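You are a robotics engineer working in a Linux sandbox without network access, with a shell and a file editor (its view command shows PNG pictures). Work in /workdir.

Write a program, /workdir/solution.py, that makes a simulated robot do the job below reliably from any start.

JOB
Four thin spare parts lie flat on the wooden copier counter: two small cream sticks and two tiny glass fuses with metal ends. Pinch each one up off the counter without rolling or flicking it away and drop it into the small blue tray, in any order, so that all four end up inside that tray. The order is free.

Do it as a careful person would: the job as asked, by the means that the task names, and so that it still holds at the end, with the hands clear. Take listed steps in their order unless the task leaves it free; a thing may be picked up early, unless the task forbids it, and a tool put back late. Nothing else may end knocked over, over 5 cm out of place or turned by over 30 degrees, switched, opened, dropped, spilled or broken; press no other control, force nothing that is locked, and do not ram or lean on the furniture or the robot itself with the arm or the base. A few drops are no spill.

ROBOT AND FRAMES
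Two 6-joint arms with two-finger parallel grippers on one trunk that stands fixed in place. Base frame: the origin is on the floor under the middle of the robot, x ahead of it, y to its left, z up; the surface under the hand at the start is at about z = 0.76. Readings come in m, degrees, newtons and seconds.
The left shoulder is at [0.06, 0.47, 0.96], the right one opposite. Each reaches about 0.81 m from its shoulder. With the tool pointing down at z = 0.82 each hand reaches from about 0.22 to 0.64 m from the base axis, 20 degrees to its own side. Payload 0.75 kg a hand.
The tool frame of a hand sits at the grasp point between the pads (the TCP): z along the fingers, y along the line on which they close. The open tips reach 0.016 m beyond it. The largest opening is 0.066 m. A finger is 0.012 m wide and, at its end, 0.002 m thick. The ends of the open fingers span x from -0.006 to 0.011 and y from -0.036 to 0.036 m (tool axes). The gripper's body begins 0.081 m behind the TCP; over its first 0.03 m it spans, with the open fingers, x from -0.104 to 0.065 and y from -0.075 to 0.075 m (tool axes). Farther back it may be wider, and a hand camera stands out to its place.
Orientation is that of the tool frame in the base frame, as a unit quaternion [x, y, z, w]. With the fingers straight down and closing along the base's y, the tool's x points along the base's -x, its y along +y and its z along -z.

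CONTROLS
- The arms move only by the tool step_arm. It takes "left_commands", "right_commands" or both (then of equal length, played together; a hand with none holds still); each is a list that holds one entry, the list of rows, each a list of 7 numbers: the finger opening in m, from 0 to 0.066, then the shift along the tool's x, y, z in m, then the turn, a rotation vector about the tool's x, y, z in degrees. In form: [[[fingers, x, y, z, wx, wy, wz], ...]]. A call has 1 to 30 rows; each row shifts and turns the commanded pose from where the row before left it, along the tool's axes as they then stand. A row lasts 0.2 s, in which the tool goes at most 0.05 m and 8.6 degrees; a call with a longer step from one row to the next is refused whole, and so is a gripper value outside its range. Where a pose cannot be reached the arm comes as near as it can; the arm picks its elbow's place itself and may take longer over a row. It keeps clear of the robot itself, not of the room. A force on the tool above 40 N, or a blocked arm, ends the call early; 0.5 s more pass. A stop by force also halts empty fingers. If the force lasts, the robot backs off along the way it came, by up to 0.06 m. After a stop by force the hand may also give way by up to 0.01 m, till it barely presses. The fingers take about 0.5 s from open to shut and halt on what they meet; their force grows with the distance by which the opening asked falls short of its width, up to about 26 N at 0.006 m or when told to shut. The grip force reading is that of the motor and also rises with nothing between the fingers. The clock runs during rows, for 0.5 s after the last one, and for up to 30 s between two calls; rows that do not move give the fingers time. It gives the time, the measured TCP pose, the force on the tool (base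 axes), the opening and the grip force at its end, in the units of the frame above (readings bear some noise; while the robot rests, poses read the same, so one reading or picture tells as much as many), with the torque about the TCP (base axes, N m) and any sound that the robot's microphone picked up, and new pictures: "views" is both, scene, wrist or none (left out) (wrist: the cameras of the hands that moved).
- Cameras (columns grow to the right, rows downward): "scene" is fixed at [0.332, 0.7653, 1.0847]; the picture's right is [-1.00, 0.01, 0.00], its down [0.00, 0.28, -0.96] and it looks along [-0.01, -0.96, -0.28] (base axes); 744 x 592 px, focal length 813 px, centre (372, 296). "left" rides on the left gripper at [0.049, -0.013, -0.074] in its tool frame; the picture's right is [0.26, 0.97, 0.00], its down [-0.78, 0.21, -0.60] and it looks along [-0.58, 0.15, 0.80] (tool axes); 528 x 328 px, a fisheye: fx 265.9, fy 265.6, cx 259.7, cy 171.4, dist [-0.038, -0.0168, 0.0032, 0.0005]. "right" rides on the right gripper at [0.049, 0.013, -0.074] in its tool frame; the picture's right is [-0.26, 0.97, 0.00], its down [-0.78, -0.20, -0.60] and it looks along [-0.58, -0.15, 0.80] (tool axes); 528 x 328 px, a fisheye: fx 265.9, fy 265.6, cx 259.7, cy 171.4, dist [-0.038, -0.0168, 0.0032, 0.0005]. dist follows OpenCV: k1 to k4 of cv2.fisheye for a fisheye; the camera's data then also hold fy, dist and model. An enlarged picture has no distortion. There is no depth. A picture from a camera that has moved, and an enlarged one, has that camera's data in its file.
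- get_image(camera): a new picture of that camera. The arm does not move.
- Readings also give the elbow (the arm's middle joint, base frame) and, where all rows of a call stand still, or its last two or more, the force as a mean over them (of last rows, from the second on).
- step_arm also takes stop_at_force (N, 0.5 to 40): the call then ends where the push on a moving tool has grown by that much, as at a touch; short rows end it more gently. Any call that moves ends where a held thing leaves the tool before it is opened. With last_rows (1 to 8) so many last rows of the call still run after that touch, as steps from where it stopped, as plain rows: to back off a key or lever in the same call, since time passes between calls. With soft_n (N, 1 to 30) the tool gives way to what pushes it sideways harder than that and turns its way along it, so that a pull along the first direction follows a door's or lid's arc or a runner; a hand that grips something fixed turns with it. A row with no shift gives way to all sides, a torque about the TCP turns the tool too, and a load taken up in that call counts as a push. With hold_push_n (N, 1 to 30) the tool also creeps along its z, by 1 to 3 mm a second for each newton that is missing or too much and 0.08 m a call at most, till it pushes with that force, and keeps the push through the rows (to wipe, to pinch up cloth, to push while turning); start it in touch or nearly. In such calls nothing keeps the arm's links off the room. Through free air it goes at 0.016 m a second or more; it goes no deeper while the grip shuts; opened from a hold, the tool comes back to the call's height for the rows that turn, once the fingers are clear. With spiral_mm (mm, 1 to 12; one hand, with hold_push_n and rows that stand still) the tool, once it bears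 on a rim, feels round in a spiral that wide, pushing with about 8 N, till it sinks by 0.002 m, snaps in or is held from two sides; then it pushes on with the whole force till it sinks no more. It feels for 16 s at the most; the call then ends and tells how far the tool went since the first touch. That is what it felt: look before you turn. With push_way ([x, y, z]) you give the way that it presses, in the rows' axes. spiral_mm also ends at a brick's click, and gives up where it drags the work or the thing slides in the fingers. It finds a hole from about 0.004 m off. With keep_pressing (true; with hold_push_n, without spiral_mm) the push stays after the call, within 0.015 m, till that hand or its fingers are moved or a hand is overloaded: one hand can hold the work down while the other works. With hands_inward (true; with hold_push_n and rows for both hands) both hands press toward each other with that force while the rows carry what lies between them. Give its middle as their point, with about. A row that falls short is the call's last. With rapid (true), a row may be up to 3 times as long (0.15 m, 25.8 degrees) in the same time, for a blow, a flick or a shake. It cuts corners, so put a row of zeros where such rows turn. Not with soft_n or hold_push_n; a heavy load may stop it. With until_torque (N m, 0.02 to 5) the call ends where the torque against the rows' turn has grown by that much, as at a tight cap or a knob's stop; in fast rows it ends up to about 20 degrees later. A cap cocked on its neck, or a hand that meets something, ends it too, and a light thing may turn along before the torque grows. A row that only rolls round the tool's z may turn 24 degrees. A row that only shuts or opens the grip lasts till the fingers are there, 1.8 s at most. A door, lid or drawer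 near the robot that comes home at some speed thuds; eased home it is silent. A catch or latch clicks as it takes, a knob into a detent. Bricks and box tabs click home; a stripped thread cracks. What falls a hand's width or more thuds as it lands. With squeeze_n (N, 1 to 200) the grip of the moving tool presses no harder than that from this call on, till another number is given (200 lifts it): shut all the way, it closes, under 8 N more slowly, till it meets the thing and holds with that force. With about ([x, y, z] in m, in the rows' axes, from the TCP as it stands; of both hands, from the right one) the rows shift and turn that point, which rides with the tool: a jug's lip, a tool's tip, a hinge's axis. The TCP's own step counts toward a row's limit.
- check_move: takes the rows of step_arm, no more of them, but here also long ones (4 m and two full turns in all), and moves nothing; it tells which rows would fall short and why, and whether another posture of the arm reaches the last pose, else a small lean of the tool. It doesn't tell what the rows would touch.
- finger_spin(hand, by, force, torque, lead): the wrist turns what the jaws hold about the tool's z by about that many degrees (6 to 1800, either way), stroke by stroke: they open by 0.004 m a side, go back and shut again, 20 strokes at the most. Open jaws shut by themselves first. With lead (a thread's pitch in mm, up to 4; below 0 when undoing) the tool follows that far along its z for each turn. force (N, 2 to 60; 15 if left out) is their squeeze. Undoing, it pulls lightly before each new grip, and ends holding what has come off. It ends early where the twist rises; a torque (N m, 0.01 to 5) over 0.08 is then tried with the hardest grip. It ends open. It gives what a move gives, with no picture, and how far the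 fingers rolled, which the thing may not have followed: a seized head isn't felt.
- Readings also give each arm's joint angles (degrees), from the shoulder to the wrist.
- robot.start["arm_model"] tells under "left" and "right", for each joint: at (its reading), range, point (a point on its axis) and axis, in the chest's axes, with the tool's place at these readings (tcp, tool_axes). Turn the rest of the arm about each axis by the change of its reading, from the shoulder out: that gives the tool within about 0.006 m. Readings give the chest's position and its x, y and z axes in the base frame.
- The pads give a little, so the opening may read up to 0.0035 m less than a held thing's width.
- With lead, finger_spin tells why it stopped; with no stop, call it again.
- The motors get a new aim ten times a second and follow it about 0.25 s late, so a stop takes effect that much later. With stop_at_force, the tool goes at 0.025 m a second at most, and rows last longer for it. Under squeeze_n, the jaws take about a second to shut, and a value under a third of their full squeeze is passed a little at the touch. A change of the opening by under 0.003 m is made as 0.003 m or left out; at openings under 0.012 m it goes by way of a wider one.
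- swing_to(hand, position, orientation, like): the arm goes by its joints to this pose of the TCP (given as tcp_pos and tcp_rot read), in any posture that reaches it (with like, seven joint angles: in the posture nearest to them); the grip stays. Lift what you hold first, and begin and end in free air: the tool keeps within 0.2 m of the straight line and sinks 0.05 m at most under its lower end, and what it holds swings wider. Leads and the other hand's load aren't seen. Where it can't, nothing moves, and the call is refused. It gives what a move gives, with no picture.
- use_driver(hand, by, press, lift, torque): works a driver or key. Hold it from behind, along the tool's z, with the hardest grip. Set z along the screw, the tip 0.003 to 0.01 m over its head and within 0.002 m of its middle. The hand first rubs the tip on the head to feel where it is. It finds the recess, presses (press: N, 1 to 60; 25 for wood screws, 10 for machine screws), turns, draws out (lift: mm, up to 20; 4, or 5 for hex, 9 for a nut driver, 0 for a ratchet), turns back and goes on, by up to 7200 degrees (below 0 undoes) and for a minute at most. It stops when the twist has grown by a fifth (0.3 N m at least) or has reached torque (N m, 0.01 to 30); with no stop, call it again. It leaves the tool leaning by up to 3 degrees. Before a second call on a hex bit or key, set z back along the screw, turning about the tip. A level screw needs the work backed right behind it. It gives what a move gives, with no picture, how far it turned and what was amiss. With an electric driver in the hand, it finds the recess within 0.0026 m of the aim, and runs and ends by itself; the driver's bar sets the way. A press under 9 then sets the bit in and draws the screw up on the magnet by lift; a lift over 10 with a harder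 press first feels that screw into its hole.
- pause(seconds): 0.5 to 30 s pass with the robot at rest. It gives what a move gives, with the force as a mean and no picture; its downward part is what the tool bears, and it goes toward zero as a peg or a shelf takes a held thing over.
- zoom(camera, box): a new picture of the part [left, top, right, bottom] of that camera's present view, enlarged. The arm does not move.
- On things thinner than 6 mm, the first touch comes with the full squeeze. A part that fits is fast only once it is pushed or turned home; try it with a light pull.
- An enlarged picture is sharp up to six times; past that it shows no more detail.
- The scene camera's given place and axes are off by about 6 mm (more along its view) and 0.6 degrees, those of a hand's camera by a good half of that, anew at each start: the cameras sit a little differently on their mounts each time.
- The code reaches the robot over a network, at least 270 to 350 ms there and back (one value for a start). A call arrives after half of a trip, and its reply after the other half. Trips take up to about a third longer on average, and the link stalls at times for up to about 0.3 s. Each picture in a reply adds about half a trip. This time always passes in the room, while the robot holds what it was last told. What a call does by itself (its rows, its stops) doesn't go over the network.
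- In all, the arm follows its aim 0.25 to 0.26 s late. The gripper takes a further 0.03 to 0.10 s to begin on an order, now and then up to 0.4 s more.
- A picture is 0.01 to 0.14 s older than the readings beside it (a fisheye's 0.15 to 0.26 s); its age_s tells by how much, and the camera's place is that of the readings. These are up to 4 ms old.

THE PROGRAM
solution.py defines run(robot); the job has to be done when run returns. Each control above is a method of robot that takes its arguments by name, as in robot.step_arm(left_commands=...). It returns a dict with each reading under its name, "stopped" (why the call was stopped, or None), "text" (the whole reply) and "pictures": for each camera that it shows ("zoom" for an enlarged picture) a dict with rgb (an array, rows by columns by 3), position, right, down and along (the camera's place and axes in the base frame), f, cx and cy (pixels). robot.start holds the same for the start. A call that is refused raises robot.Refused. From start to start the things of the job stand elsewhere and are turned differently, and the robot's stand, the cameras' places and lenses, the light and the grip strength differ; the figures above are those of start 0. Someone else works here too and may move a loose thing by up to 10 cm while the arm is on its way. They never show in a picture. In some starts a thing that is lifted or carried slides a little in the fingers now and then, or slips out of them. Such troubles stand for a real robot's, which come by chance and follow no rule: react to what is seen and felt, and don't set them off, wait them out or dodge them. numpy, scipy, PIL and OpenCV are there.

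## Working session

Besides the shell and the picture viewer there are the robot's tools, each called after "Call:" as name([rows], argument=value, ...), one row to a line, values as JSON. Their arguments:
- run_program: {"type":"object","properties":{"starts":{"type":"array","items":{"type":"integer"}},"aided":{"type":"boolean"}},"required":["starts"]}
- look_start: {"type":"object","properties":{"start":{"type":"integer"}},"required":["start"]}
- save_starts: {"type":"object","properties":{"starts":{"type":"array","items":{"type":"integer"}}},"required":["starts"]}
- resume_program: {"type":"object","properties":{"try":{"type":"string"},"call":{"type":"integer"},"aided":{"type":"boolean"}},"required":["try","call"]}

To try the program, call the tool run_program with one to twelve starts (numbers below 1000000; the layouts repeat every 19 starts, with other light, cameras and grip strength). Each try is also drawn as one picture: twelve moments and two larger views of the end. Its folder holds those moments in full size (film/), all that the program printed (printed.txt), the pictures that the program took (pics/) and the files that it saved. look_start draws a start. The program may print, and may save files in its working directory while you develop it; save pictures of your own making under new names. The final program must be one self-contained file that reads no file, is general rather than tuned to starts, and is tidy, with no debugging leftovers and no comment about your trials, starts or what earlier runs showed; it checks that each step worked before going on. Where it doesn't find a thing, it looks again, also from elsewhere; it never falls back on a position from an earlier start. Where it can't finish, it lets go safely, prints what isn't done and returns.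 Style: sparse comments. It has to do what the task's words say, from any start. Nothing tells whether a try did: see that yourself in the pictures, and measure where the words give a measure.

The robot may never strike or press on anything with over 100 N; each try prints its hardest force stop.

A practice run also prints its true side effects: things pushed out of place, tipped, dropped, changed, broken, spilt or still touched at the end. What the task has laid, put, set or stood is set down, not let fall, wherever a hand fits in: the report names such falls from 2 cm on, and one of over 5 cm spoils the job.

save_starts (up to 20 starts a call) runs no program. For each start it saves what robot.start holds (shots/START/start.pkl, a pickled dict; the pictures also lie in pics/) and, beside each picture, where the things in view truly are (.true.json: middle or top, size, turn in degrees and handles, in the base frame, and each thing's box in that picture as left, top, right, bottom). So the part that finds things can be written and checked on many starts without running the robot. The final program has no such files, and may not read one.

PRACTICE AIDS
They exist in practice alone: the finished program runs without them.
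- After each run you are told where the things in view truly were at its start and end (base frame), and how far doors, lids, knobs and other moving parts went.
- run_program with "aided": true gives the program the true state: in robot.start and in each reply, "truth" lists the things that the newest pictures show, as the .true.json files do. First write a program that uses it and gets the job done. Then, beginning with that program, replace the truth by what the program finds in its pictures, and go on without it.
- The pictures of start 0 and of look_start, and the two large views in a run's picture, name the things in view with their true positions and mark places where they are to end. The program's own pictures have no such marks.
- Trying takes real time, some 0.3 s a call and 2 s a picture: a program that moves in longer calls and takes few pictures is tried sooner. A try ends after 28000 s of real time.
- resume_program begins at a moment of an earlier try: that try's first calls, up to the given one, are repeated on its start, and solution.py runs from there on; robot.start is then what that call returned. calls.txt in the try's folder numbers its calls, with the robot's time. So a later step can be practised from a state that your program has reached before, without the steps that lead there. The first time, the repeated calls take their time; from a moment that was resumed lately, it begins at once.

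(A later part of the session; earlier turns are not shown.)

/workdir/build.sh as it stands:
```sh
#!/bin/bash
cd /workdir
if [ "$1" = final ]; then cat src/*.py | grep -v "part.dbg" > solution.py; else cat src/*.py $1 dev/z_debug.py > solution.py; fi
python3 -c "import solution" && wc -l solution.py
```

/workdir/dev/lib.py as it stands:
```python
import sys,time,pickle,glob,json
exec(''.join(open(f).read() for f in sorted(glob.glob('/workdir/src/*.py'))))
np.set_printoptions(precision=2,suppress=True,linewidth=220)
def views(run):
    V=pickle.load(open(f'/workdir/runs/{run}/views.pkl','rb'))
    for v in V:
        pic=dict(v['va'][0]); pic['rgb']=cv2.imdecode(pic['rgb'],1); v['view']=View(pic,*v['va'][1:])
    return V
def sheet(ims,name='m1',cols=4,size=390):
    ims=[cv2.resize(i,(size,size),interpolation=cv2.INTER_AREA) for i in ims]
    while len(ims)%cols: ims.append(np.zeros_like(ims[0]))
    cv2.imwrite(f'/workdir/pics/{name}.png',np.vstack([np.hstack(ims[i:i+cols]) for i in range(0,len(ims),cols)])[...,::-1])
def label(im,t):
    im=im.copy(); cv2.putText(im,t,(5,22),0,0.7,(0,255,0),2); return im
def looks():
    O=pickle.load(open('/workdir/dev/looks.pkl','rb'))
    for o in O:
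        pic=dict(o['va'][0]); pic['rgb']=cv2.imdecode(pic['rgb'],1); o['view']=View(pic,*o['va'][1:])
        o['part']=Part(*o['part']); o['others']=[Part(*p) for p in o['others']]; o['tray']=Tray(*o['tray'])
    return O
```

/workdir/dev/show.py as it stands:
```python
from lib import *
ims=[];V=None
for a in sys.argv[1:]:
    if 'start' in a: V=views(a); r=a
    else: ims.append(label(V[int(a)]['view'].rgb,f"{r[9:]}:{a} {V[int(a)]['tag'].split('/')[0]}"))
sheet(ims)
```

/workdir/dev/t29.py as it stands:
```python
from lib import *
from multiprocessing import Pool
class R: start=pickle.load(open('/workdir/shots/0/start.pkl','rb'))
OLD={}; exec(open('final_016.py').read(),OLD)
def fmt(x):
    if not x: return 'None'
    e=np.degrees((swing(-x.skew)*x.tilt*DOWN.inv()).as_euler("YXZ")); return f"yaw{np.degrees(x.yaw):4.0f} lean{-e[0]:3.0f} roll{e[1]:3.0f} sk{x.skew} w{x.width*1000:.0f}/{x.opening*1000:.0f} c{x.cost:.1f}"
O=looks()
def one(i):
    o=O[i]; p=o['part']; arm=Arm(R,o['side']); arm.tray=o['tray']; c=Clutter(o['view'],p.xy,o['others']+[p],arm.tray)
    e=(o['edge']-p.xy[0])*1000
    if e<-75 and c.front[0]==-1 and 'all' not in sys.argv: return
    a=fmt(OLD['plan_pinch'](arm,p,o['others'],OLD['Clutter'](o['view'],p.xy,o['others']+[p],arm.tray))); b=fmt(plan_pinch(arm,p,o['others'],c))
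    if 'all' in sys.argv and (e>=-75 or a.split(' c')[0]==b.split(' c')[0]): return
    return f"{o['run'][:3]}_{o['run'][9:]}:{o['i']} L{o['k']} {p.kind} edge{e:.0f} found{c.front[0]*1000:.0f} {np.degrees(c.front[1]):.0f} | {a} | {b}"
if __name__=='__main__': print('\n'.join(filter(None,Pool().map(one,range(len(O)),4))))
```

```bash
cd /workdir; cat src/e_job.py; cat dev/z_debug.py; cat dev/summ.py
```

```text
class Job:
    def __init__(self, robot):
        self.robot = robot
        self.arms = [Arm(robot, "left"), Arm(robot, "right")]
        self.busy = None
        self.loose, self.inside, self.history = [], [], []
        self.lifted = self.released = 0

    def attempt(self, step, arm, *args):
        """Run a step; after a setback, let go and rise."""
        for _ in range(4):
            try:
                return step(arm, *args)
            except (Setback, self.robot.Refused) as setback:
                print(f"Setback: {setback}")
                step, args = self.let_go, ()

    def let_go(self, arm):
        if arm.opening == 0:
            arm.follow([], max(arm.width, 0.006) + 0.008, rest=3)
        arm.lift(TRAVEL)

    def park(self, arm):
        arm.travel(above([0.33, 0.33 * arm.sign], 0.22), DOWN, OPEN)

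    def use(self, arm):
        if self.busy not in (arm, None):
            self.attempt(self.park, self.busy)
            if arm.tray and self.busy.tray and arm.tray.shift(self.busy.tray) > 0.025:
                arm.tray = self.busy.tray
        self.busy = arm

    def scene_tray(self):
        return find_tray(View(self.robot.get_image(camera="scene")["pictures"]["scene"]))

    def gauge(self, arm, scene=None):
        """Look at the tray from above: where it is, what lies in it and how the hand really stands."""
        guess = arm.tray = arm.tray or scene
        sightings = []
        for turn in (0, 0.9, -0.9, 0):
            spot = guess.xy if guess else AREA.mean(0) + [0, 0.15 * turn]
            arm.overlook(spot, 0.15, arm.bearing(spot) + turn)
            arm.find_lens()
            view = arm.look(spot, 0.1)
            rough = match_tray(view, guess)
            found = rough and gauge_by_tray(view, arm.reading[0] + UP * arm.rise, rough)
            if not found:
                guess = rough or self.scene_tray()
                arm.tray = guess or arm.tray
                continue
            tilt, rise, tray = found
            error = wrap(scene.yaw - tray.yaw, np.pi) if scene else 0
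            error, pivot = error * (abs(error) < 0.14), arm.reading[0][:2]
            arm.correct(swing(error) * tilt, rise)
            guess = arm.tray = Tray(pivot + turn2(error) @ (tray.xy - pivot), tray.yaw + error)
            view = arm.view(view.picture)
            sightings.append(tray_contents(view, arm.tray))
            self.inside = max(sightings, key=len)
            if len(self.inside) < self.lifted:
                self.note(arm, filter(arm.tray.bears, find_parts(view, arm.tray.xy, (0.1, 0.1), level=TRAY_RIM)))
            if (arm.lens_found and len(self.inside) >= self.released) or len(sightings) == 3:
                return
        if not sightings:
            raise Setback("the tray can't be made out")

    def note(self, arm, parts):
        for part in sorted(parts, key=lambda p: p.misfit):
            twins = [p for p in self.loose if np.linalg.norm(part.xy - p.xy) < 0.015]
            if arm.tray.distance(part.xy) > -part.level and all(part.misfit < p.misfit for p in twins):
                self.loose = [p for p in self.loose if p not in twins] + [part]

    def survey(self, arm, x, y, height, yaw):
        tip = above([x, y * arm.sign], height)
        arm.travel(tip, arm.eased(tip, swing(yaw * arm.sign) * DOWN), OPEN)
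        centre, half = np.array([min(x + 0.13, 0.58), y * arm.sign]), np.array([0.22, 0.17])
        self.note(arm, find_parts(arm.look(centre, half), centre, half))

    def look_around(self, arm, spot):
        for turn in (0, 0.9):
            arm.overlook(spot, 0.2, arm.bearing(spot) + turn * arm.sign)
            self.note(arm, find_parts(arm.look(spot, 0.12), spot, (0.13, 0.13)))

    def sight(self, arm, part, half, slack, kind=None):
        """Measure the part anew, within a slack across the line of sight; also gives the view and the other parts."""
        view = arm.look(part.xy, half)
        parts = find_parts(view, part.xy, (half, half), kind, part.level)
        parts = [p for p in parts if arm.tray.distance(p.xy) > -p.level]
        aligned = [p for p in parts if not kind or abs(wrap(p.yaw - part.yaw, np.pi)) < 0.2]
        ray = above(part.xy, part.level) - view.position

        def stray(p):
            return np.linalg.norm(np.cross(np.r_[p.xy - part.xy, 0], ray)) / np.linalg.norm(ray) / slack

        found = min((p for p in aligned if stray(p) < 1), key=lambda p: stray(p) + p.misfit, default=None)
        if not found:
            raise Setback("the part isn't where it was seen")
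        return found, view, [p for p in parts if p is not found]

    def approach(self, arm, part):
        """Plan the pinch from above and hover over the part with the fingers set for it."""
        earlier = self.tries(part, arm)
        self.history.append(Try(arm, part.xy))
        arm.overlook(part.xy, TRAVEL, arm.bearing(part.xy) + (0, 0.9, -0.9)[len(earlier) % 3])
        part, view, others = self.sight(arm, part, 0.07, 0.04)
        arm.tray = find_tray(view, arm.tray) or arm.tray
        clutter = Clutter(view, part.xy, others + [part], arm.tray)
        pinch = plan_pinch(arm, part, others, clutter, [t.yaw for t in earlier])
        if not pinch:
            raise Setback("there is no room to pinch the part")
        self.history[-1].yaw = pinch.yaw
        arm.travel(*pinch.pose(part, 0.045), pinch.opening)
        return self.sight(arm, part, 0.045, 0.018, part.kind)[0], pinch, clutter

    def touch_down(self, arm, pinch, part, step=0.0025):
        """Sink in small steps till the fingertips stay behind on the counter, then ease the push."""
        level = pinch.pose(part)[0][2]
        heights = [arm.hand()[0][2] - level]
        while heights[-1] > -0.014 and len(heights) < 25:
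            arm.sink(*pinch.pose(part, max(heights[-1] - step, 0)), step)
            heights.append(arm.hand()[0][2] - level)
            steps = 1 if arm.push > FIRM_PUSH else 2 if heights[-1] < 0.0015 else 4
            if len(heights) > steps and np.ptp(heights[-1 - steps:]) < 0.0012:
                if heights[-1] > 0.01:
                    raise Setback("a fingertip met something above the counter")
                arm.ease_off(max(steps - 1, 1) * step)
                return heights[-1]
        raise Setback("the fingertips didn't meet the counter")

    def line_up(self, arm, pinch, part):
        """Bring the fingertips down on the counter on either side of the part."""
        for _ in range(3):
            arm.move(*pinch.pose(part, 0.018), pace=0.012)
            part = self.sight(arm, part, 0.032, 0.008, part.kind)[0]
            tip, rotation = pinch.pose(part, 0.009)
            arm.sink(tip, rotation, max(arm.hand()[0][2] - tip[2], 0))
            height = self.touch_down(arm, pinch, part)
            with suppress(Setback):  # glare or the hand's own shadow may hide the part here
                part = self.sight(arm, part, 0.032, 0.008, part.kind)[0]
            tip, rotation = arm.hand()
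            lens = tip + rotation.apply(arm.lens)
            part.xy = part.xy + (lens[:2] - part.xy) * height / (lens[2] - COUNTER)
            arm.rise -= height
            tip = tip - UP * height
            miss = np.abs(rotation.inv().apply(tip - pinch.pose(part)[0]))[:2]
            if (miss < ((0.003, 0.007) if pinch.width > 0.02 else (0.006, 0.0035))).all():
                return part
            arm.lift(0.03)
        raise Setback("the fingers can't be lined up")

    def check_hold(self, arm, pinch):
        if not pinch.holds(arm.width):
            raise Setback("the part isn't held")

    def grip(self, arm, pinch):
        """Shut gently; where the fingertips drag on the counter, ease the push and squeeze harder."""
        for squeeze in SQUEEZES:
            arm.follow([], 0, rest=8, squeeze_n=squeeze)
            if arm.width < pinch.width + 0.001:
                break
            arm.ease_off(0.003)
        self.check_hold(arm, pinch)

    def put(self, arm, pinch, held, clutter):
        opening = pinch.width + 0.008
        for _ in range(5):
            tip, rotation = plan_release(arm, held, opening, self.inside)
            over = above(tip[:2], CARRY + max(0, tip[2] - COUNTER - 0.015))
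            if clutter.blocks(arm.hand()[0], over):
                arm.travel(over, rotation)
            else:
                arm.move(over, rotation, pace=0.02)
            self.check_hold(arm, pinch)
            expected, seen = arm.tray, find_tray(arm.look(arm.tray.xy, 0.1), arm.tray)
            arm.tray = seen or self.scene_tray() or expected
            if seen and seen.shift(expected) < 0.008:
                break
        else:
            raise Setback("the tray isn't under the hand")
        tip[:2] += seen.xy - expected.xy
        arm.move(above(tip[:2], 0.028), rotation, pace=0.012)
        arm.move(tip, rotation, pace=0.008)
        self.check_hold(arm, pinch)
        arm.follow([], opening, rest=3)
        self.released += 1

    def carry(self, arm, part):
        part, pinch, clutter = self.approach(arm, part)
        rise = arm.rise
        try:
            part = self.line_up(arm, pinch, part)
            held = (arm.hand()[1].inv() * swing(pinch.skew)).apply(part.points() - arm.hand()[0])
            self.grip(arm, pinch)
            arm.lift(CARRY)
        finally:
            arm.rise = rise
        self.lifted += 1
        self.check_hold(arm, pinch)
        try:
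            self.put(arm, pinch, held, clutter)
        except Setback:
            if arm.opening == 0 and pinch.holds(arm.width):
                arm.travel(*pinch.pose(part, 0.004))
            raise
        arm.lift(TRAVEL)

    def fetch(self, part):
        def cost(arm):
            pinch = plan_pinch(arm, part, ())
            return ((pinch.cost if pinch else 100) + 10 * np.linalg.norm(part.xy - arm.shoulder[:2])
                    + 3 * len(self.tries(part, arm)))

        arm = min((arm for arm in self.arms if arm.tray), key=cost)
        self.use(arm)
        self.loose = [p for p in self.loose if np.linalg.norm(p.xy - part.xy) > 0.015]
        count, lifted = len(self.inside), self.lifted
        self.attempt(self.carry, arm, part)
        spot = part.xy
        if self.lifted > lifted:
            spot = arm.hand()[0][:2]
            self.attempt(self.gauge, arm)
        if len(self.inside) <= count and (self.lifted > lifted or part.misfit < 0.75):
            self.attempt(self.look_around, arm, spot)

    def tries(self, part, arm=None):
        return [t for t in self.history if arm in (t.arm, None) and np.linalg.norm(part.xy - t.xy) < 0.02]

    def doubt(self, part):
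        return part.misfit + 0.12 * len(self.tries(part))

    def done(self):
        return min(self.lifted, len(self.inside)) >= PARTS

    def search(self, stations, scene):
        for arm in sorted(self.arms, key=lambda arm: arm is not self.busy):
            self.use(arm)
            self.attempt(self.gauge, arm, scene)
            if self.done():
                return
            for station in stations if arm.tray else ():
                self.attempt(self.survey, arm, *station)

    def run(self):
        for arm in self.arms:
            self.attempt(self.park, arm)
        scene = self.scene_tray()
        for stations, limit in ROUNDS:
            self.search(stations, scene)
            for _ in range(2 * PARTS - len(self.inside)):
                if not self.done() and self.loose and min(map(self.doubt, self.loose)) < limit:
                    self.fetch(min(self.loose, key=self.doubt))
            if self.done():
                break
            scene = None
        self.attempt(self.park, self.busy)
        missing = PARTS - min(self.lifted, len(self.inside))
        if missing > 0:
            print(f"Not done: {missing} of the {PARTS} parts not seen in the tray.")
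        else:
            print("All parts are in the tray.")


def run(robot):
    Job(robot).run()


# ---------------- development hooks ----------------
import pickle as _pk, traceback as _tb, functools as _ft
np.set_printoptions(precision=1, suppress=True, linewidth=220)
_LOG = open("log.txt", "w"); _VIEWS = []; _ST = {"truth": {}, "n": 0, "t": 0, "reply": None}
def _log(*a): print(f"[{_ST['n']:3d} t{_ST['t']:.0f}]", *a, file=_LOG, flush=True)
def _fmt(x):
    if isinstance(x, Part): return f"{x.kind}{x.xy*1000} y{np.degrees(x.yaw):.0f} m{x.misfit:.2f} {np.array2string(np.array(getattr(x,'dbg',[0])),precision=2)}"
    if isinstance(x, Tray): return f"tray{x.xy*1000} y{np.degrees(x.yaw):.1f}"
    if isinstance(x, Pinch):
        e = np.degrees((swing(-x.skew) * x.tilt * DOWN.inv()).as_euler("YXZ"))
        return f"pinch yaw{np.degrees(x.yaw):.0f} lean{-e[0]:.0f} roll{e[1]:.0f} skew{x.skew} off{x.offset*1000} w{x.width*1000:.0f} open{x.opening*1000:.0f} cost{x.cost:.1f}"
    if isinstance(x, Arm): return x.side
    if isinstance(x, (View, Clutter, Job)): return "."
    if isinstance(x, Rot): return f"R{np.degrees((x * DOWN.inv()).as_euler('ZYX'))}"
    if isinstance(x, np.ndarray): return str(x * 1000) if x.size < 7 else "arr"
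    if isinstance(x, (list, tuple)): return "(" + ", ".join(map(_fmt, x)) + ")"
    if isinstance(x, float): return f"{x:.4f}"
    return str(x)
def _trace(f, name, pre=False):
    @_ft.wraps(f)
    def g(*a, **k):
        if pre: _log(">>", name, _fmt(a))
        try: r = f(*a, **k)
        except Setback as e:
            _log("!!", name, e); raise
        if not pre or r is not None: _log("  ", name, "->", _fmt(r))
        return r
    return g
for _n in ("find_parts", "find_tray", "plan_pinch", "plan_release", "tray_contents"): globals()[_n] = _trace(globals()[_n], _n)
for _n, _f in list(vars(Job).items()):
    if callable(_f) and _n not in ("__init__", "use", "check_hold", "run", "sight", "scene_tray", "note", "doubt", "done", "tries", "attempt", "search"): setattr(Job, _n, _trace(_f, _n, True))
Clutter.blocks = _trace(Clutter.blocks, 'blocks')
_move = Arm.move
def _m(self, tip, rotation, *a, **k):
    _move(self, tip, rotation, *a, **k); r = _ST["reply"]
    _log("      move", self.side[0], (tip - UP * COUNTER) * 1000, _fmt(rotation), "miss", (self.hand()[0] - tip) * 1000, f"D{self.reach(tip, rotation):.3f}", "F", np.array(r[self.side + "_force"]), f"w{self.width*1000:.1f} g{r[self.side+'_gripper_force']}")
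Arm.move = _m
_correct = Arm.correct
def _c(self, turn, rise):
    _correct(self, turn, rise); _log("   correct", self.side, np.degrees(self.twist.as_rotvec()), f"rise{self.rise*1000:.1f}", "lens", self.lens * 1000)
Arm.correct = _c
_zoom = Arm.zoom
def _z(self, points):
    v = _zoom(self, points); import inspect
    tag = "/".join(f.function for f in inspect.stack()[1:9] if f.function not in ("g", "look", "run", "_run", "<module>", "_run_code", "_run_module_code"))
    pic = dict(v.picture); pic["rgb"] = cv2.imencode(".jpg", pic["rgb"], [cv2.IMWRITE_JPEG_QUALITY, 97, cv2.IMWRITE_JPEG_SAMPLING_FACTOR, cv2.IMWRITE_JPEG_SAMPLING_FACTOR_444])[1]
    _VIEWS.append(dict(n=_ST["n"], tag=tag, side=self.side, va=(pic, v.position, v.axes, v.fingers), tip=self.hand()[0], centre=points.mean(0), tray=self.tray and (self.tray.xy, self.tray.yaw), truth=_ST["reply"].get("truth")))
    _log("      zoom", len(_VIEWS) - 1, tag)
    return v
Arm.zoom = _z
class _Robot:
    def __init__(s, r): s.r, s.start, s.Refused = r, r.start, r.Refused
    def __getattr__(s, name):
        def call(**k):
            o = getattr(s.r, name)(**k); _ST["n"] += 1; _ST["t"] = o.get("t", _ST["t"]); _ST["reply"] = o
            if o.get("stopped"): _log("STOPPED", o["text"][:700])
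            if name == "step_arm" and all(not any(row[1:]) for key in k if key.endswith("commands") for row in k[key][0]):
                sd = [key for key in k if key.endswith("commands")][0][:-9]
                _log("      grip", k[sd + "_commands"][0][0][0], "->", o[sd + "_grip_width"], o[sd + "_gripper_force"], o[sd + "_tcp_pos"], o[sd + "_force"])
            if "heard" in o.get("text", "") or "sound" in o.get("text", ""): _log("SOUND", [l for l in o["text"].split("\n") if "sound" in l or "heard" in l])
            return o
        return call
_run = run
def run(robot):
    try: _run(_Robot(robot))
    except Exception:
        _log(_tb.format_exc()); print(_tb.format_exc()[-600:])
    _log("END"); _pk.dump(_VIEWS, open("views.pkl", "wb"))
import sys,re,glob
for d in sys.argv[1:]:
  for f in sorted(glob.glob(f'/workdir/runs/{d}*/log.txt')):
    print('==',f.split('/')[-2]); L=[l.rstrip() for l in open(f)]; out='';z='';inpick=False;steps=0
    for i,l in enumerate(L):
        b=re.sub(r'\s+',' ',l[l.find(']')+1:]).strip().replace('[ ','[')
        if b.startswith('zoom'): z=b.split()[1]
        if b.startswith('>> approach'):
            print(out) if out else 0; m=re.search(r'(left|right), (\w+\[.*?\]) y(\S+) m(\S+)',b); out=f' {l[1:4]} {m[1][0]} {m[2]} m{m[4]}'; inpick=True
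        elif b.startswith('plan_pinch') and inpick: out+=' |'+b[19:]; inpick=False
        elif b.startswith('>> fetch'): inpick=False
        elif b.startswith('>> touch_down'): steps=0
        elif b.startswith('move'): steps+=1; mv=b
        elif b.startswith('touch_down ->'): out+=f' |touch {float(b.split()[-1])*1000:.1f} n{steps} miss'+re.search(r'miss (\[.*?\])',mv)[1]+' Fz'+re.search(r'F \[.* (\S+?) ?\]',mv)[1]
        elif b.startswith('grip 0.0 '): out+=' |w'+b.split()[3]
        elif b.startswith('!!') and b.split()[1] in ('carry','gauge','survey','park','let_go','look_around'): out+=f' |{b} z{z}'
        elif b.startswith('tray_contents'): out+=f' |in{b.count("[")//2} z{z}'
        elif b.startswith('>> survey') and out[-2:]!='|S': out+=' |S'
        elif b=='blocks -> True': out+=' |HIGH'
        elif b.startswith(('SOUND','Trace')): out+=' |'+b[:100]
    print(out)
```

```bash
cd /workdir; ./build.sh; cd dev; timeout 500 python3 t29.py all 2>&1 | tail -40
```

```text
1177 solution.py
013_19:14 L0 stick edge-149 found-1000 0 | yaw 314 lean 15 roll  0 sk0 w40/60 c4.4 | yaw  44 lean-10 roll -6 sk0 w8/22 c4.9
013_19:18 L0 stick edge-211 found-1000 0 | yaw 313 lean 20 roll  0 sk0 w40/60 c4.7 | yaw  43 lean -5 roll  0 sk0.2 w8/24 c10.7
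013_29:53 L10 fuse edge-298 found-10 0 | yaw  -8 lean 20 roll 11 sk0.4 w6/21 c43.8 | yaw  -8 lean 30 roll 14 sk0 w6/16 c12.7
```

Call:
run_program(starts=[606,55,74,93])

```text
start 606: the program ran to its end; ended at 220 s after 133 calls; force stops 0; side effects: none; picture: runs/018_start606/film.png
truly, at the start (base frame, m): bridge saddle middle [0.568, 0.234, 0.762], turned 60.0 degrees; label dish top [0.461, 0.004, 0.764], turned -84.0 degrees; bridge saddle middle [0.34, -0.127, 0.762], turned 8.0 degrees; glass fuse middle [0.404, 0.163, 0.763], turned -112.0 degrees; glass fuse middle [0.497, -0.173, 0.763], turned 126.0 degrees; rubber stamp middle [0.53, -0.27, 0.799], turned -90.0 degrees; label dish middle [0.461, 0.004, 0.77], turned -84.0 degrees; index card middle [0.43, -0.38, 0.761], turned -90.0 degrees; card in a pouch middle [0.45, 0.4, 0.761], turned -87.0 degrees
truly, at the end (base frame, m): bridge saddle middle [0.457, 0.027, 0.766], turned 44.0 degrees; label dish top [0.461, 0.005, 0.764], turned -84.0 degrees; bridge saddle middle [0.464, -0.023, 0.766], turned -53.0 degrees; glass fuse middle [0.449, 0.004, 0.767], turned -93.0 degrees; glass fuse middle [0.472, 0.038, 0.767], turned -109.0 degrees; index card middle [0.43, -0.38, 0.761], turned -90.0 degrees; card in a pouch middle [0.45, 0.4, 0.761], turned -87.0 degrees; rubber stamp middle [0.53, -0.27, 0.799], turned -90.0 degrees; card in a pouch middle [0.45, 0.57, 0.761], turned -90.0 degrees; label dish middle [0.461, 0.005, 0.77], turned -84.0 degrees; pouch press lid middle [0.706, 0.49, 0.855], turned to -0.0 degrees (shut 0.0, open 85.0)
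truly, parts that move: pouch press power switch turns from 0 (shut) to 46 (open) degrees: -0 at the start, -0 to -0 on the way, -0 at the end; pouch press lid turns from 0 (shut) to 85 (open) degrees: -0 at the start, -0 to -0 on the way, -0 at the end; comb punch lever turns from 0 (shut) to 60 (open) degrees: -0 at the start, -0 to -0 on the way, -0 at the end
All parts are in the tray.

start 55: the program ran to its end; ended at 245 s after 138 calls; force stops 0; side effects: none; picture: runs/018_start55/film.png
truly, at the start (base frame, m): bridge saddle middle [0.568, 0.234, 0.762], turned 60.0 degrees; label dish top [0.461, 0.004, 0.764], turned -84.0 degrees; bridge saddle middle [0.34, -0.127, 0.762], turned 8.0 degrees; glass fuse middle [0.404, 0.163, 0.763], turned -112.0 degrees; glass fuse middle [0.497, -0.173, 0.763], turned 126.0 degrees; label dish middle [0.461, 0.004, 0.77], turned -84.0 degrees; card in a pouch middle [0.45, 0.4, 0.761], turned -87.0 degrees; comb punch lever middle [0.779, 0.12, 1.026], turned to -0.0 degrees (shut 0.0, open 60.0); rubber stamp middle [0.53, -0.27, 0.799], turned -90.0 degrees
truly, at the end (base frame, m): bridge saddle middle [0.458, 0.021, 0.766], turned 42.0 degrees; label dish top [0.462, 0.001, 0.764], turned -85.0 degrees; bridge saddle middle [0.461, -0.024, 0.766], turned 22.0 degrees; glass fuse middle [0.472, -0.024, 0.767], turned 21.0 degrees; glass fuse middle [0.47, 0.023, 0.767], turned 36.0 degrees; index card middle [0.43, -0.38, 0.761], turned -90.0 degrees; card in a pouch middle [0.45, 0.4, 0.761], turned -87.0 degrees; rubber stamp middle [0.53, -0.27, 0.799], turned -90.0 degrees; card in a pouch middle [0.45, 0.57, 0.761], turned -90.0 degrees; pouch press power switch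 middle [0.575, 0.55, 0.787], turned to -0.0 degrees (shut 0.0, open 46.0); label dish middle [0.462, 0.001, 0.77], turned -85.0 degrees; pouch press lid middle [0.706, 0.49, 0.855], turned to -0.0 degrees (shut 0.0, open 85.0)
truly, parts that move: comb punch lever turns from 0 (shut) to 60 (open) degrees: -0 at the start, -0 to -0 on the way, -0 at the end; pouch press power switch turns from 0 (shut) to 46 (open) degrees: -0 at the start, -0 to -0 on the way, -0 at the end; pouch press lid turns from 0 (shut) to 85 (open) degrees: -0 at the start, -0 to -0 on the way, -0 at the end
Setback: the part isn't where it was seen
All parts are in the tray.

start 74: the program ran to its end; ended at 252 s after 154 calls; force stops 0; side effects: none; picture: runs/018_start74/film.png
truly, at the start (base frame, m): bridge saddle middle [0.568, 0.234, 0.762], turned 60.0 degrees; label dish top [0.461, 0.004, 0.764], turned -84.0 degrees; bridge saddle middle [0.34, -0.127, 0.762], turned 8.0 degrees; glass fuse middle [0.404, 0.163, 0.763], turned -112.0 degrees; glass fuse middle [0.497, -0.173, 0.763], turned 126.0 degrees; label dish middle [0.461, 0.004, 0.77], turned -84.0 degrees; card in a pouch middle [0.45, 0.4, 0.761], turned -87.0 degrees; rubber stamp middle [0.53, -0.27, 0.799], turned -90.0 degrees; index card middle [0.43, -0.38, 0.761], turned -90.0 degrees; comb punch lever middle [0.779, 0.12, 1.026], turned to -0.0 degrees (shut 0.0, open 60.0)
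truly, at the end (base frame, m): bridge saddle middle [0.474, 0.028, 0.766], turned 71.0 degrees; label dish top [0.461, 0.004, 0.764], turned -84.0 degrees; bridge saddle middle [0.465, -0.021, 0.766], turned 6.0 degrees; glass fuse middle [0.483, -0.002, 0.767], turned 17.0 degrees; glass fuse middle [0.446, 0.011, 0.767], turned 110.0 degrees; index card middle [0.43, -0.38, 0.761], turned -90.0 degrees; card in a pouch middle [0.45, 0.4, 0.761], turned -87.0 degrees; rubber stamp middle [0.53, -0.27, 0.799], turned -90.0 degrees; card in a pouch middle [0.45, 0.57, 0.761], turned -90.0 degrees; label dish middle [0.461, 0.004, 0.77], turned -84.0 degrees; pouch press lid middle [0.706, 0.49, 0.855], turned to -0.0 degrees (shut 0.0, open 85.0)
truly, parts that move: comb punch lever turns from 0 (shut) to 60 (open) degrees: -0 at the start, -0 to -0 on the way, -0 at the end; pouch press lid turns from 0 (shut) to 85 (open) degrees: -0 at the start, -0 to -0 on the way, -0 at the end; pouch press power switch turns from 0 (shut) to 46 (open) degrees: -0 at the start, -0 to -0 on the way, -0 at the end
Setback: the part isn't where it was seen
All parts are in the tray.

start 93: the program ran to its end; ended at 237 s after 138 calls; force stops 0; side effects: none; picture: runs/018_start93/film.png
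truly, at the start (base frame, m): bridge saddle middle [0.568, 0.234, 0.762], turned 60.0 degrees; label dish top [0.461, 0.004, 0.764], turned -84.0 degrees; bridge saddle middle [0.34, -0.127, 0.762], turned 8.0 degrees; glass fuse middle [0.404, 0.163, 0.763], turned -112.0 degrees; glass fuse middle [0.497, -0.173, 0.763], turned 126.0 degrees; label dish middle [0.461, 0.004, 0.77], turned -84.0 degrees; card in a pouch middle [0.45, 0.4, 0.761], turned -87.0 degrees; rubber stamp middle [0.53, -0.27, 0.799], turned -90.0 degrees; index card middle [0.43, -0.38, 0.761], turned -90.0 degrees
truly, at the end (base frame, m): bridge saddle middle [0.459, 0.027, 0.766], turned 43.0 degrees; label dish top [0.461, 0.004, 0.764], turned -84.0 degrees; bridge saddle middle [0.466, -0.013, 0.766], turned 25.0 degrees; glass fuse middle [0.455, -0.033, 0.767], turned -125.0 degrees; glass fuse middle [0.486, 0.0, 0.767], turned 179.0 degrees; index card middle [0.43, -0.38, 0.761], turned -90.0 degrees; card in a pouch middle [0.45, 0.4, 0.761], turned -87.0 degrees; rubber stamp middle [0.53, -0.27, 0.799], turned -90.0 degrees; card in a pouch middle [0.45, 0.57, 0.761], turned -90.0 degrees; label dish middle [0.461, 0.004, 0.77], turned -84.0 degrees; pouch press lid middle [0.706, 0.49, 0.855], turned to -0.0 degrees (shut 0.0, open 85.0)
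truly, parts that move: pouch press lid turns from 0 (shut) to 85 (open) degrees: -0 at the start, -0 to -0 on the way, -0 at the end; comb punch lever turns from 0 (shut) to 60 (open) degrees: -0 at the start, -0 to -0 on the way, -0 at the end; pouch press power switch turns from 0 (shut) to 46 (open) degrees: -0 at the start, -0 to -0 on the way, -0 at the end
All parts are in the tray.
```

```bash
cd /workdir; python3 dev/summ.py 018
```

```text
== 018_start55
 |in0 z1 |S |in0 z5 |S
  18 r stick[339.6 -130.8] m0.37 | yaw97 lean-0 roll6 skew0 off[0. 0. 1.2] w8 open22 cost2.3 |touch 3.7 n5 miss[0.5 -0.2 2.6] Fz17.6 |w0.007 |in1 z13
  46 l stick[569.2 228.9] m0.37 | yaw-30 lean20 roll0 skew0 off[3. 0. 1.7] w8 open22 cost1.0 |touch 1.1 n5 miss[-0.3 -0.1 2.4] Fz11.1 |w0.007 |in2 z19
  74 r stick[325.4 -332.6] m0.37 |!! carry the part isn't where it was seen z20
  80 r fuse[500.3 -179.5] m0.40 | yaw125 lean-10 roll0 skew0 off[-2. 0. 0.9] w32 open52 cost4.3 |touch -0.8 n5 miss[0.3 1.1 2.4] Fz11.7 |w0.0317 |in3 z28
 108 l fuse[403.9 156.5] m0.42 | yaw-23 lean-5 roll0 skew0 off[1.7 0. 0.4] w6 open20 cost0.5 |touch -1.2 n6 miss[0.3 -0. 2.4] Fz11.6 |w0.0055 |in4 z34
== 018_start606
 |in0 z1 |S |in0 z5 |S
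  19 l stick[568.3 229.2] m0.36 | yaw-30 lean20 roll0 skew0 off[-1. 0. 1.7] w8 open22 cost1.1 |touch 1.1 n6 miss[1.1 -0.9 2.5] Fz11.4 |w0.0074 |in1 z13
  47 l fuse[402.9 157.7] m0.42 | yaw-22 lean-5 roll0 skew0 off[1.7 0. 0.4] w6 open20 cost0.8 |touch -1.3 n5 miss[0. -0.6 2.4] Fz12.7 |w0.0056 |in2 z19
  76 r stick[337.4 -128.3] m0.43 | yaw97 lean-0 roll6 skew0 off[0. 0. 1.2] w8 open22 cost2.3 |touch 4.0 n5 miss[0.6 -0.5 2.2] Fz19.8 |w0.007 |in3 z25
 103 r fuse[503.4 -174.8] m0.47 | yaw36 lean15 roll0 skew0 off[-2.3 0. 1.3] w6 open20 cost1.1 |touch 0.1 n6 miss[0.9 0.8 2.4] Fz10.2 |w0.0056 |in4 z31
== 018_start74
 |in0 z1 |S |in0 z5 |S
  18 r stick[338.6 -130. ] m0.38 | yaw97 lean-0 roll6 skew0 off[0. 0. 1.2] w8 open22 cost2.3 |touch 2.7 n6 miss[0. -0.6 2.4] Fz18.6 |w0.0073 |in1 z13
  46 r fuse[502.3 -176.8] m0.42 | yaw36 lean10 roll0 skew0 off[2. 0. 0.9] w6 open20 cost0.3 |touch -0.8 n5 miss[0.3 0.5 2.3] Fz11.5 |w0.0056 |in2 z19
  75 l stick[570.7 234.1] m0.44 | yaw-30 lean20 roll0 skew0 off[3. 0. 1.7] w8 open22 cost1.0 |touch 0.6 n6 miss[0.7 -0.3 2.4] Fz13.8 |touch -0.2 n6 miss[0.4 0.2 2.4] Fz11. |w0.0073 |in3 z27
 115 l fuse[405.3 162.4] m0.45 | yaw-23 lean-5 roll0 skew0 off[1.7 0. 0.4] w6 open20 cost0.5 |!! carry the part isn't where it was seen z29
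 126 l fuse[407.2 265.6] m0.56 | yaw-26 lean-0 roll6 skew0 off[0. 0. 1.] w6 open20 cost0.8 |touch -0.2 n4 miss[-1.1 0.7 2.2] Fz20.4 |w0.0056 |in4 z37
== 018_start93
 |in0 z1 |S |in0 z5 |S
  19 l stick[566.9 226.9] m0.35 | yaw-31 lean20 roll0 skew0 off[-1. 0. 1.7] w8 open22 cost1.1 |touch 1.5 n8 miss[1. -0.8 2.3] Fz14.2 |w0.007 |in1 z13
  50 r stick[343.4 -130.8] m0.37 | yaw96 lean-0 roll6 skew0 off[0. 0. 1.2] w8 open22 cost2.3 |touch 2.0 n6 miss[0.3 0.9 2.5] Fz19.8 |w0.0076 |in2 z19
  79 l fuse[403.3 156.7] m0.41 | yaw-24 lean-5 roll0 skew0 off[1.7 0. 0.4] w6 open20 cost0.5 |touch -1.6 n5 miss[0.7 0.3 2.4] Fz14.1 |w0.0056 |in3 z25
 108 r fuse[504. -177.8] m0.45 | yaw35 lean20 roll0 skew0 off[-2.3 0. 1.7] w6 open20 cost3.5 |touch -0.6 n6 miss[0.6 0.8 1.9] Fz6.1 |w0.0062 |in4 z31
```

```bash
cd /workdir/dev; python3 show.py 018_start55 6 7 20 21; grep -n "325\.\|-332" ../runs/018_start55/log.txt | head; grep -n "find_tray\|plan_release\|put \|>> carry" ../runs/018_start55/log.txt
```

```text
35:[ 18 t39]    find_parts -> (stick[ 339.6 -130.8] y-82 m0.37 [40.25  8.75  0.82  0.58 -0.35 -1.17  0.    0.04 39.5   0.41  0.01 51.97], stick[ 325.4 -332.6] y85 m0.37 [41.25 10.    0.87  0.62 -0.31 -1.22  0.    0.06 39.    0.18  0.84 27.98], fuse[ 324.7 -217.9] y-60 m0.76 [26.5   9.    0.39  0.59 -0.29 -1.19  0.    0.63 14.25  0.09  1.15 62.  ])
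138:[ 73 t132] >> fetch (., stick[ 325.4 -332.6] y85 m0.37 [41.25 10.    0.87  0.62 -0.31 -1.22  0.    0.06 39.    0.18  0.84 27.98])
143:[ 74 t136] >> carry (., right, stick[ 325.4 -332.6] y85 m0.37 [41.25 10.    0.87  0.62 -0.31 -1.22  0.    0.06 39.    0.18  0.84 27.98])
144:[ 74 t136] >> approach (., right, stick[ 325.4 -332.6] y85 m0.37 [41.25 10.    0.87  0.62 -0.31 -1.22  0.    0.06 39.    0.18  0.84 27.98])
151:[ 76 t138] >> look_around (., right, [ 325.4 -332.6])
5:[  3 t5]    find_tray -> tray[457.   -3.8] y-84.0
39:[ 18 t39] >> carry (., right, stick[ 339.6 -130.8] y-82 m0.37 [40.25  8.75  0.82  0.58 -0.35 -1.17  0.    0.04 39.5   0.41  0.01 51.97])
44:[ 20 t46]    find_tray -> None
70:[ 36 t71] >> put (., right, pinch yaw97 lean-0 roll6 skew0 off[0.  0.  1.2] w8 open22 cost2.3, arr, .)
71:[ 36 t71]    plan_release -> ([466.  -25.  774.3], R[111.9  -7.  -13.3])
75:[ 38 t74]    find_tray -> tray[463.5  -1.9] y-85.0
91:[ 46 t91] >> carry (., left, stick[569.2 228.9] y-31 m0.37 [43.5   9.75  0.82  0.57 -0.33 -1.03  0.    0.07 41.25  0.81  0.02 43.76])
96:[ 48 t93]    find_tray -> None
122:[ 64 t118] >> put (., left, pinch yaw-30 lean20 roll0 skew0 off[3.  0.  1.7] w8 open22 cost1.0, arr, .)
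123:[ 64 t118]    plan_release -> ([460.   18.2 772.3], R[-46.4 -15.   -0.9])
127:[ 66 t121]    find_tray -> tray[457.5  -2.1] y-84.4
143:[ 74 t136] >> carry (., right, stick[ 325.4 -332.6] y85 m0.37 [41.25 10.    0.87  0.62 -0.31 -1.22  0.    0.06 39.    0.18  0.84 27.98])
161:[ 80 t149] >> carry (., right, fuse[ 500.3 -179.5] y34 m0.40 [32.5   6.5   0.75  0.21 -0.33 -1.07  0.    0.05 19.    0.39  0.26 69.77])
166:[ 82 t155]    find_tray -> None
192:[ 98 t180] >> put (., right, pinch yaw125 lean-10 roll0 skew0 off[-2.   0.   0.9] w32 open52 cost4.3, arr, .)
193:[ 98 t180]    plan_release -> ([471.7  22.  773.3], R[ 33.2 -24.1   6.7])
197:[100 t184]    find_tray -> tray[465.5  -4.7] y-85.3
213:[108 t200] >> carry (., left, fuse[403.9 156.5] y-22 m0.42 [33.5   6.25  0.72  0.02 -0.32 -1.1   0.    0.05 19.    0.25  0.2  50.74])
218:[110 t202]    find_tray -> None
246:[128 t226] >> put (., left, pinch yaw-23 lean-5 roll0 skew0 off[1.7 0.  0.4] w6 open20 cost0.5, arr, .)
247:[128 t226]    plan_release -> ([474.  -26.  778.1], R[-68.8 -23.8   7.9])
251:[130 t230]    find_tray -> tray[457.9  -5.4] y-85.8
```

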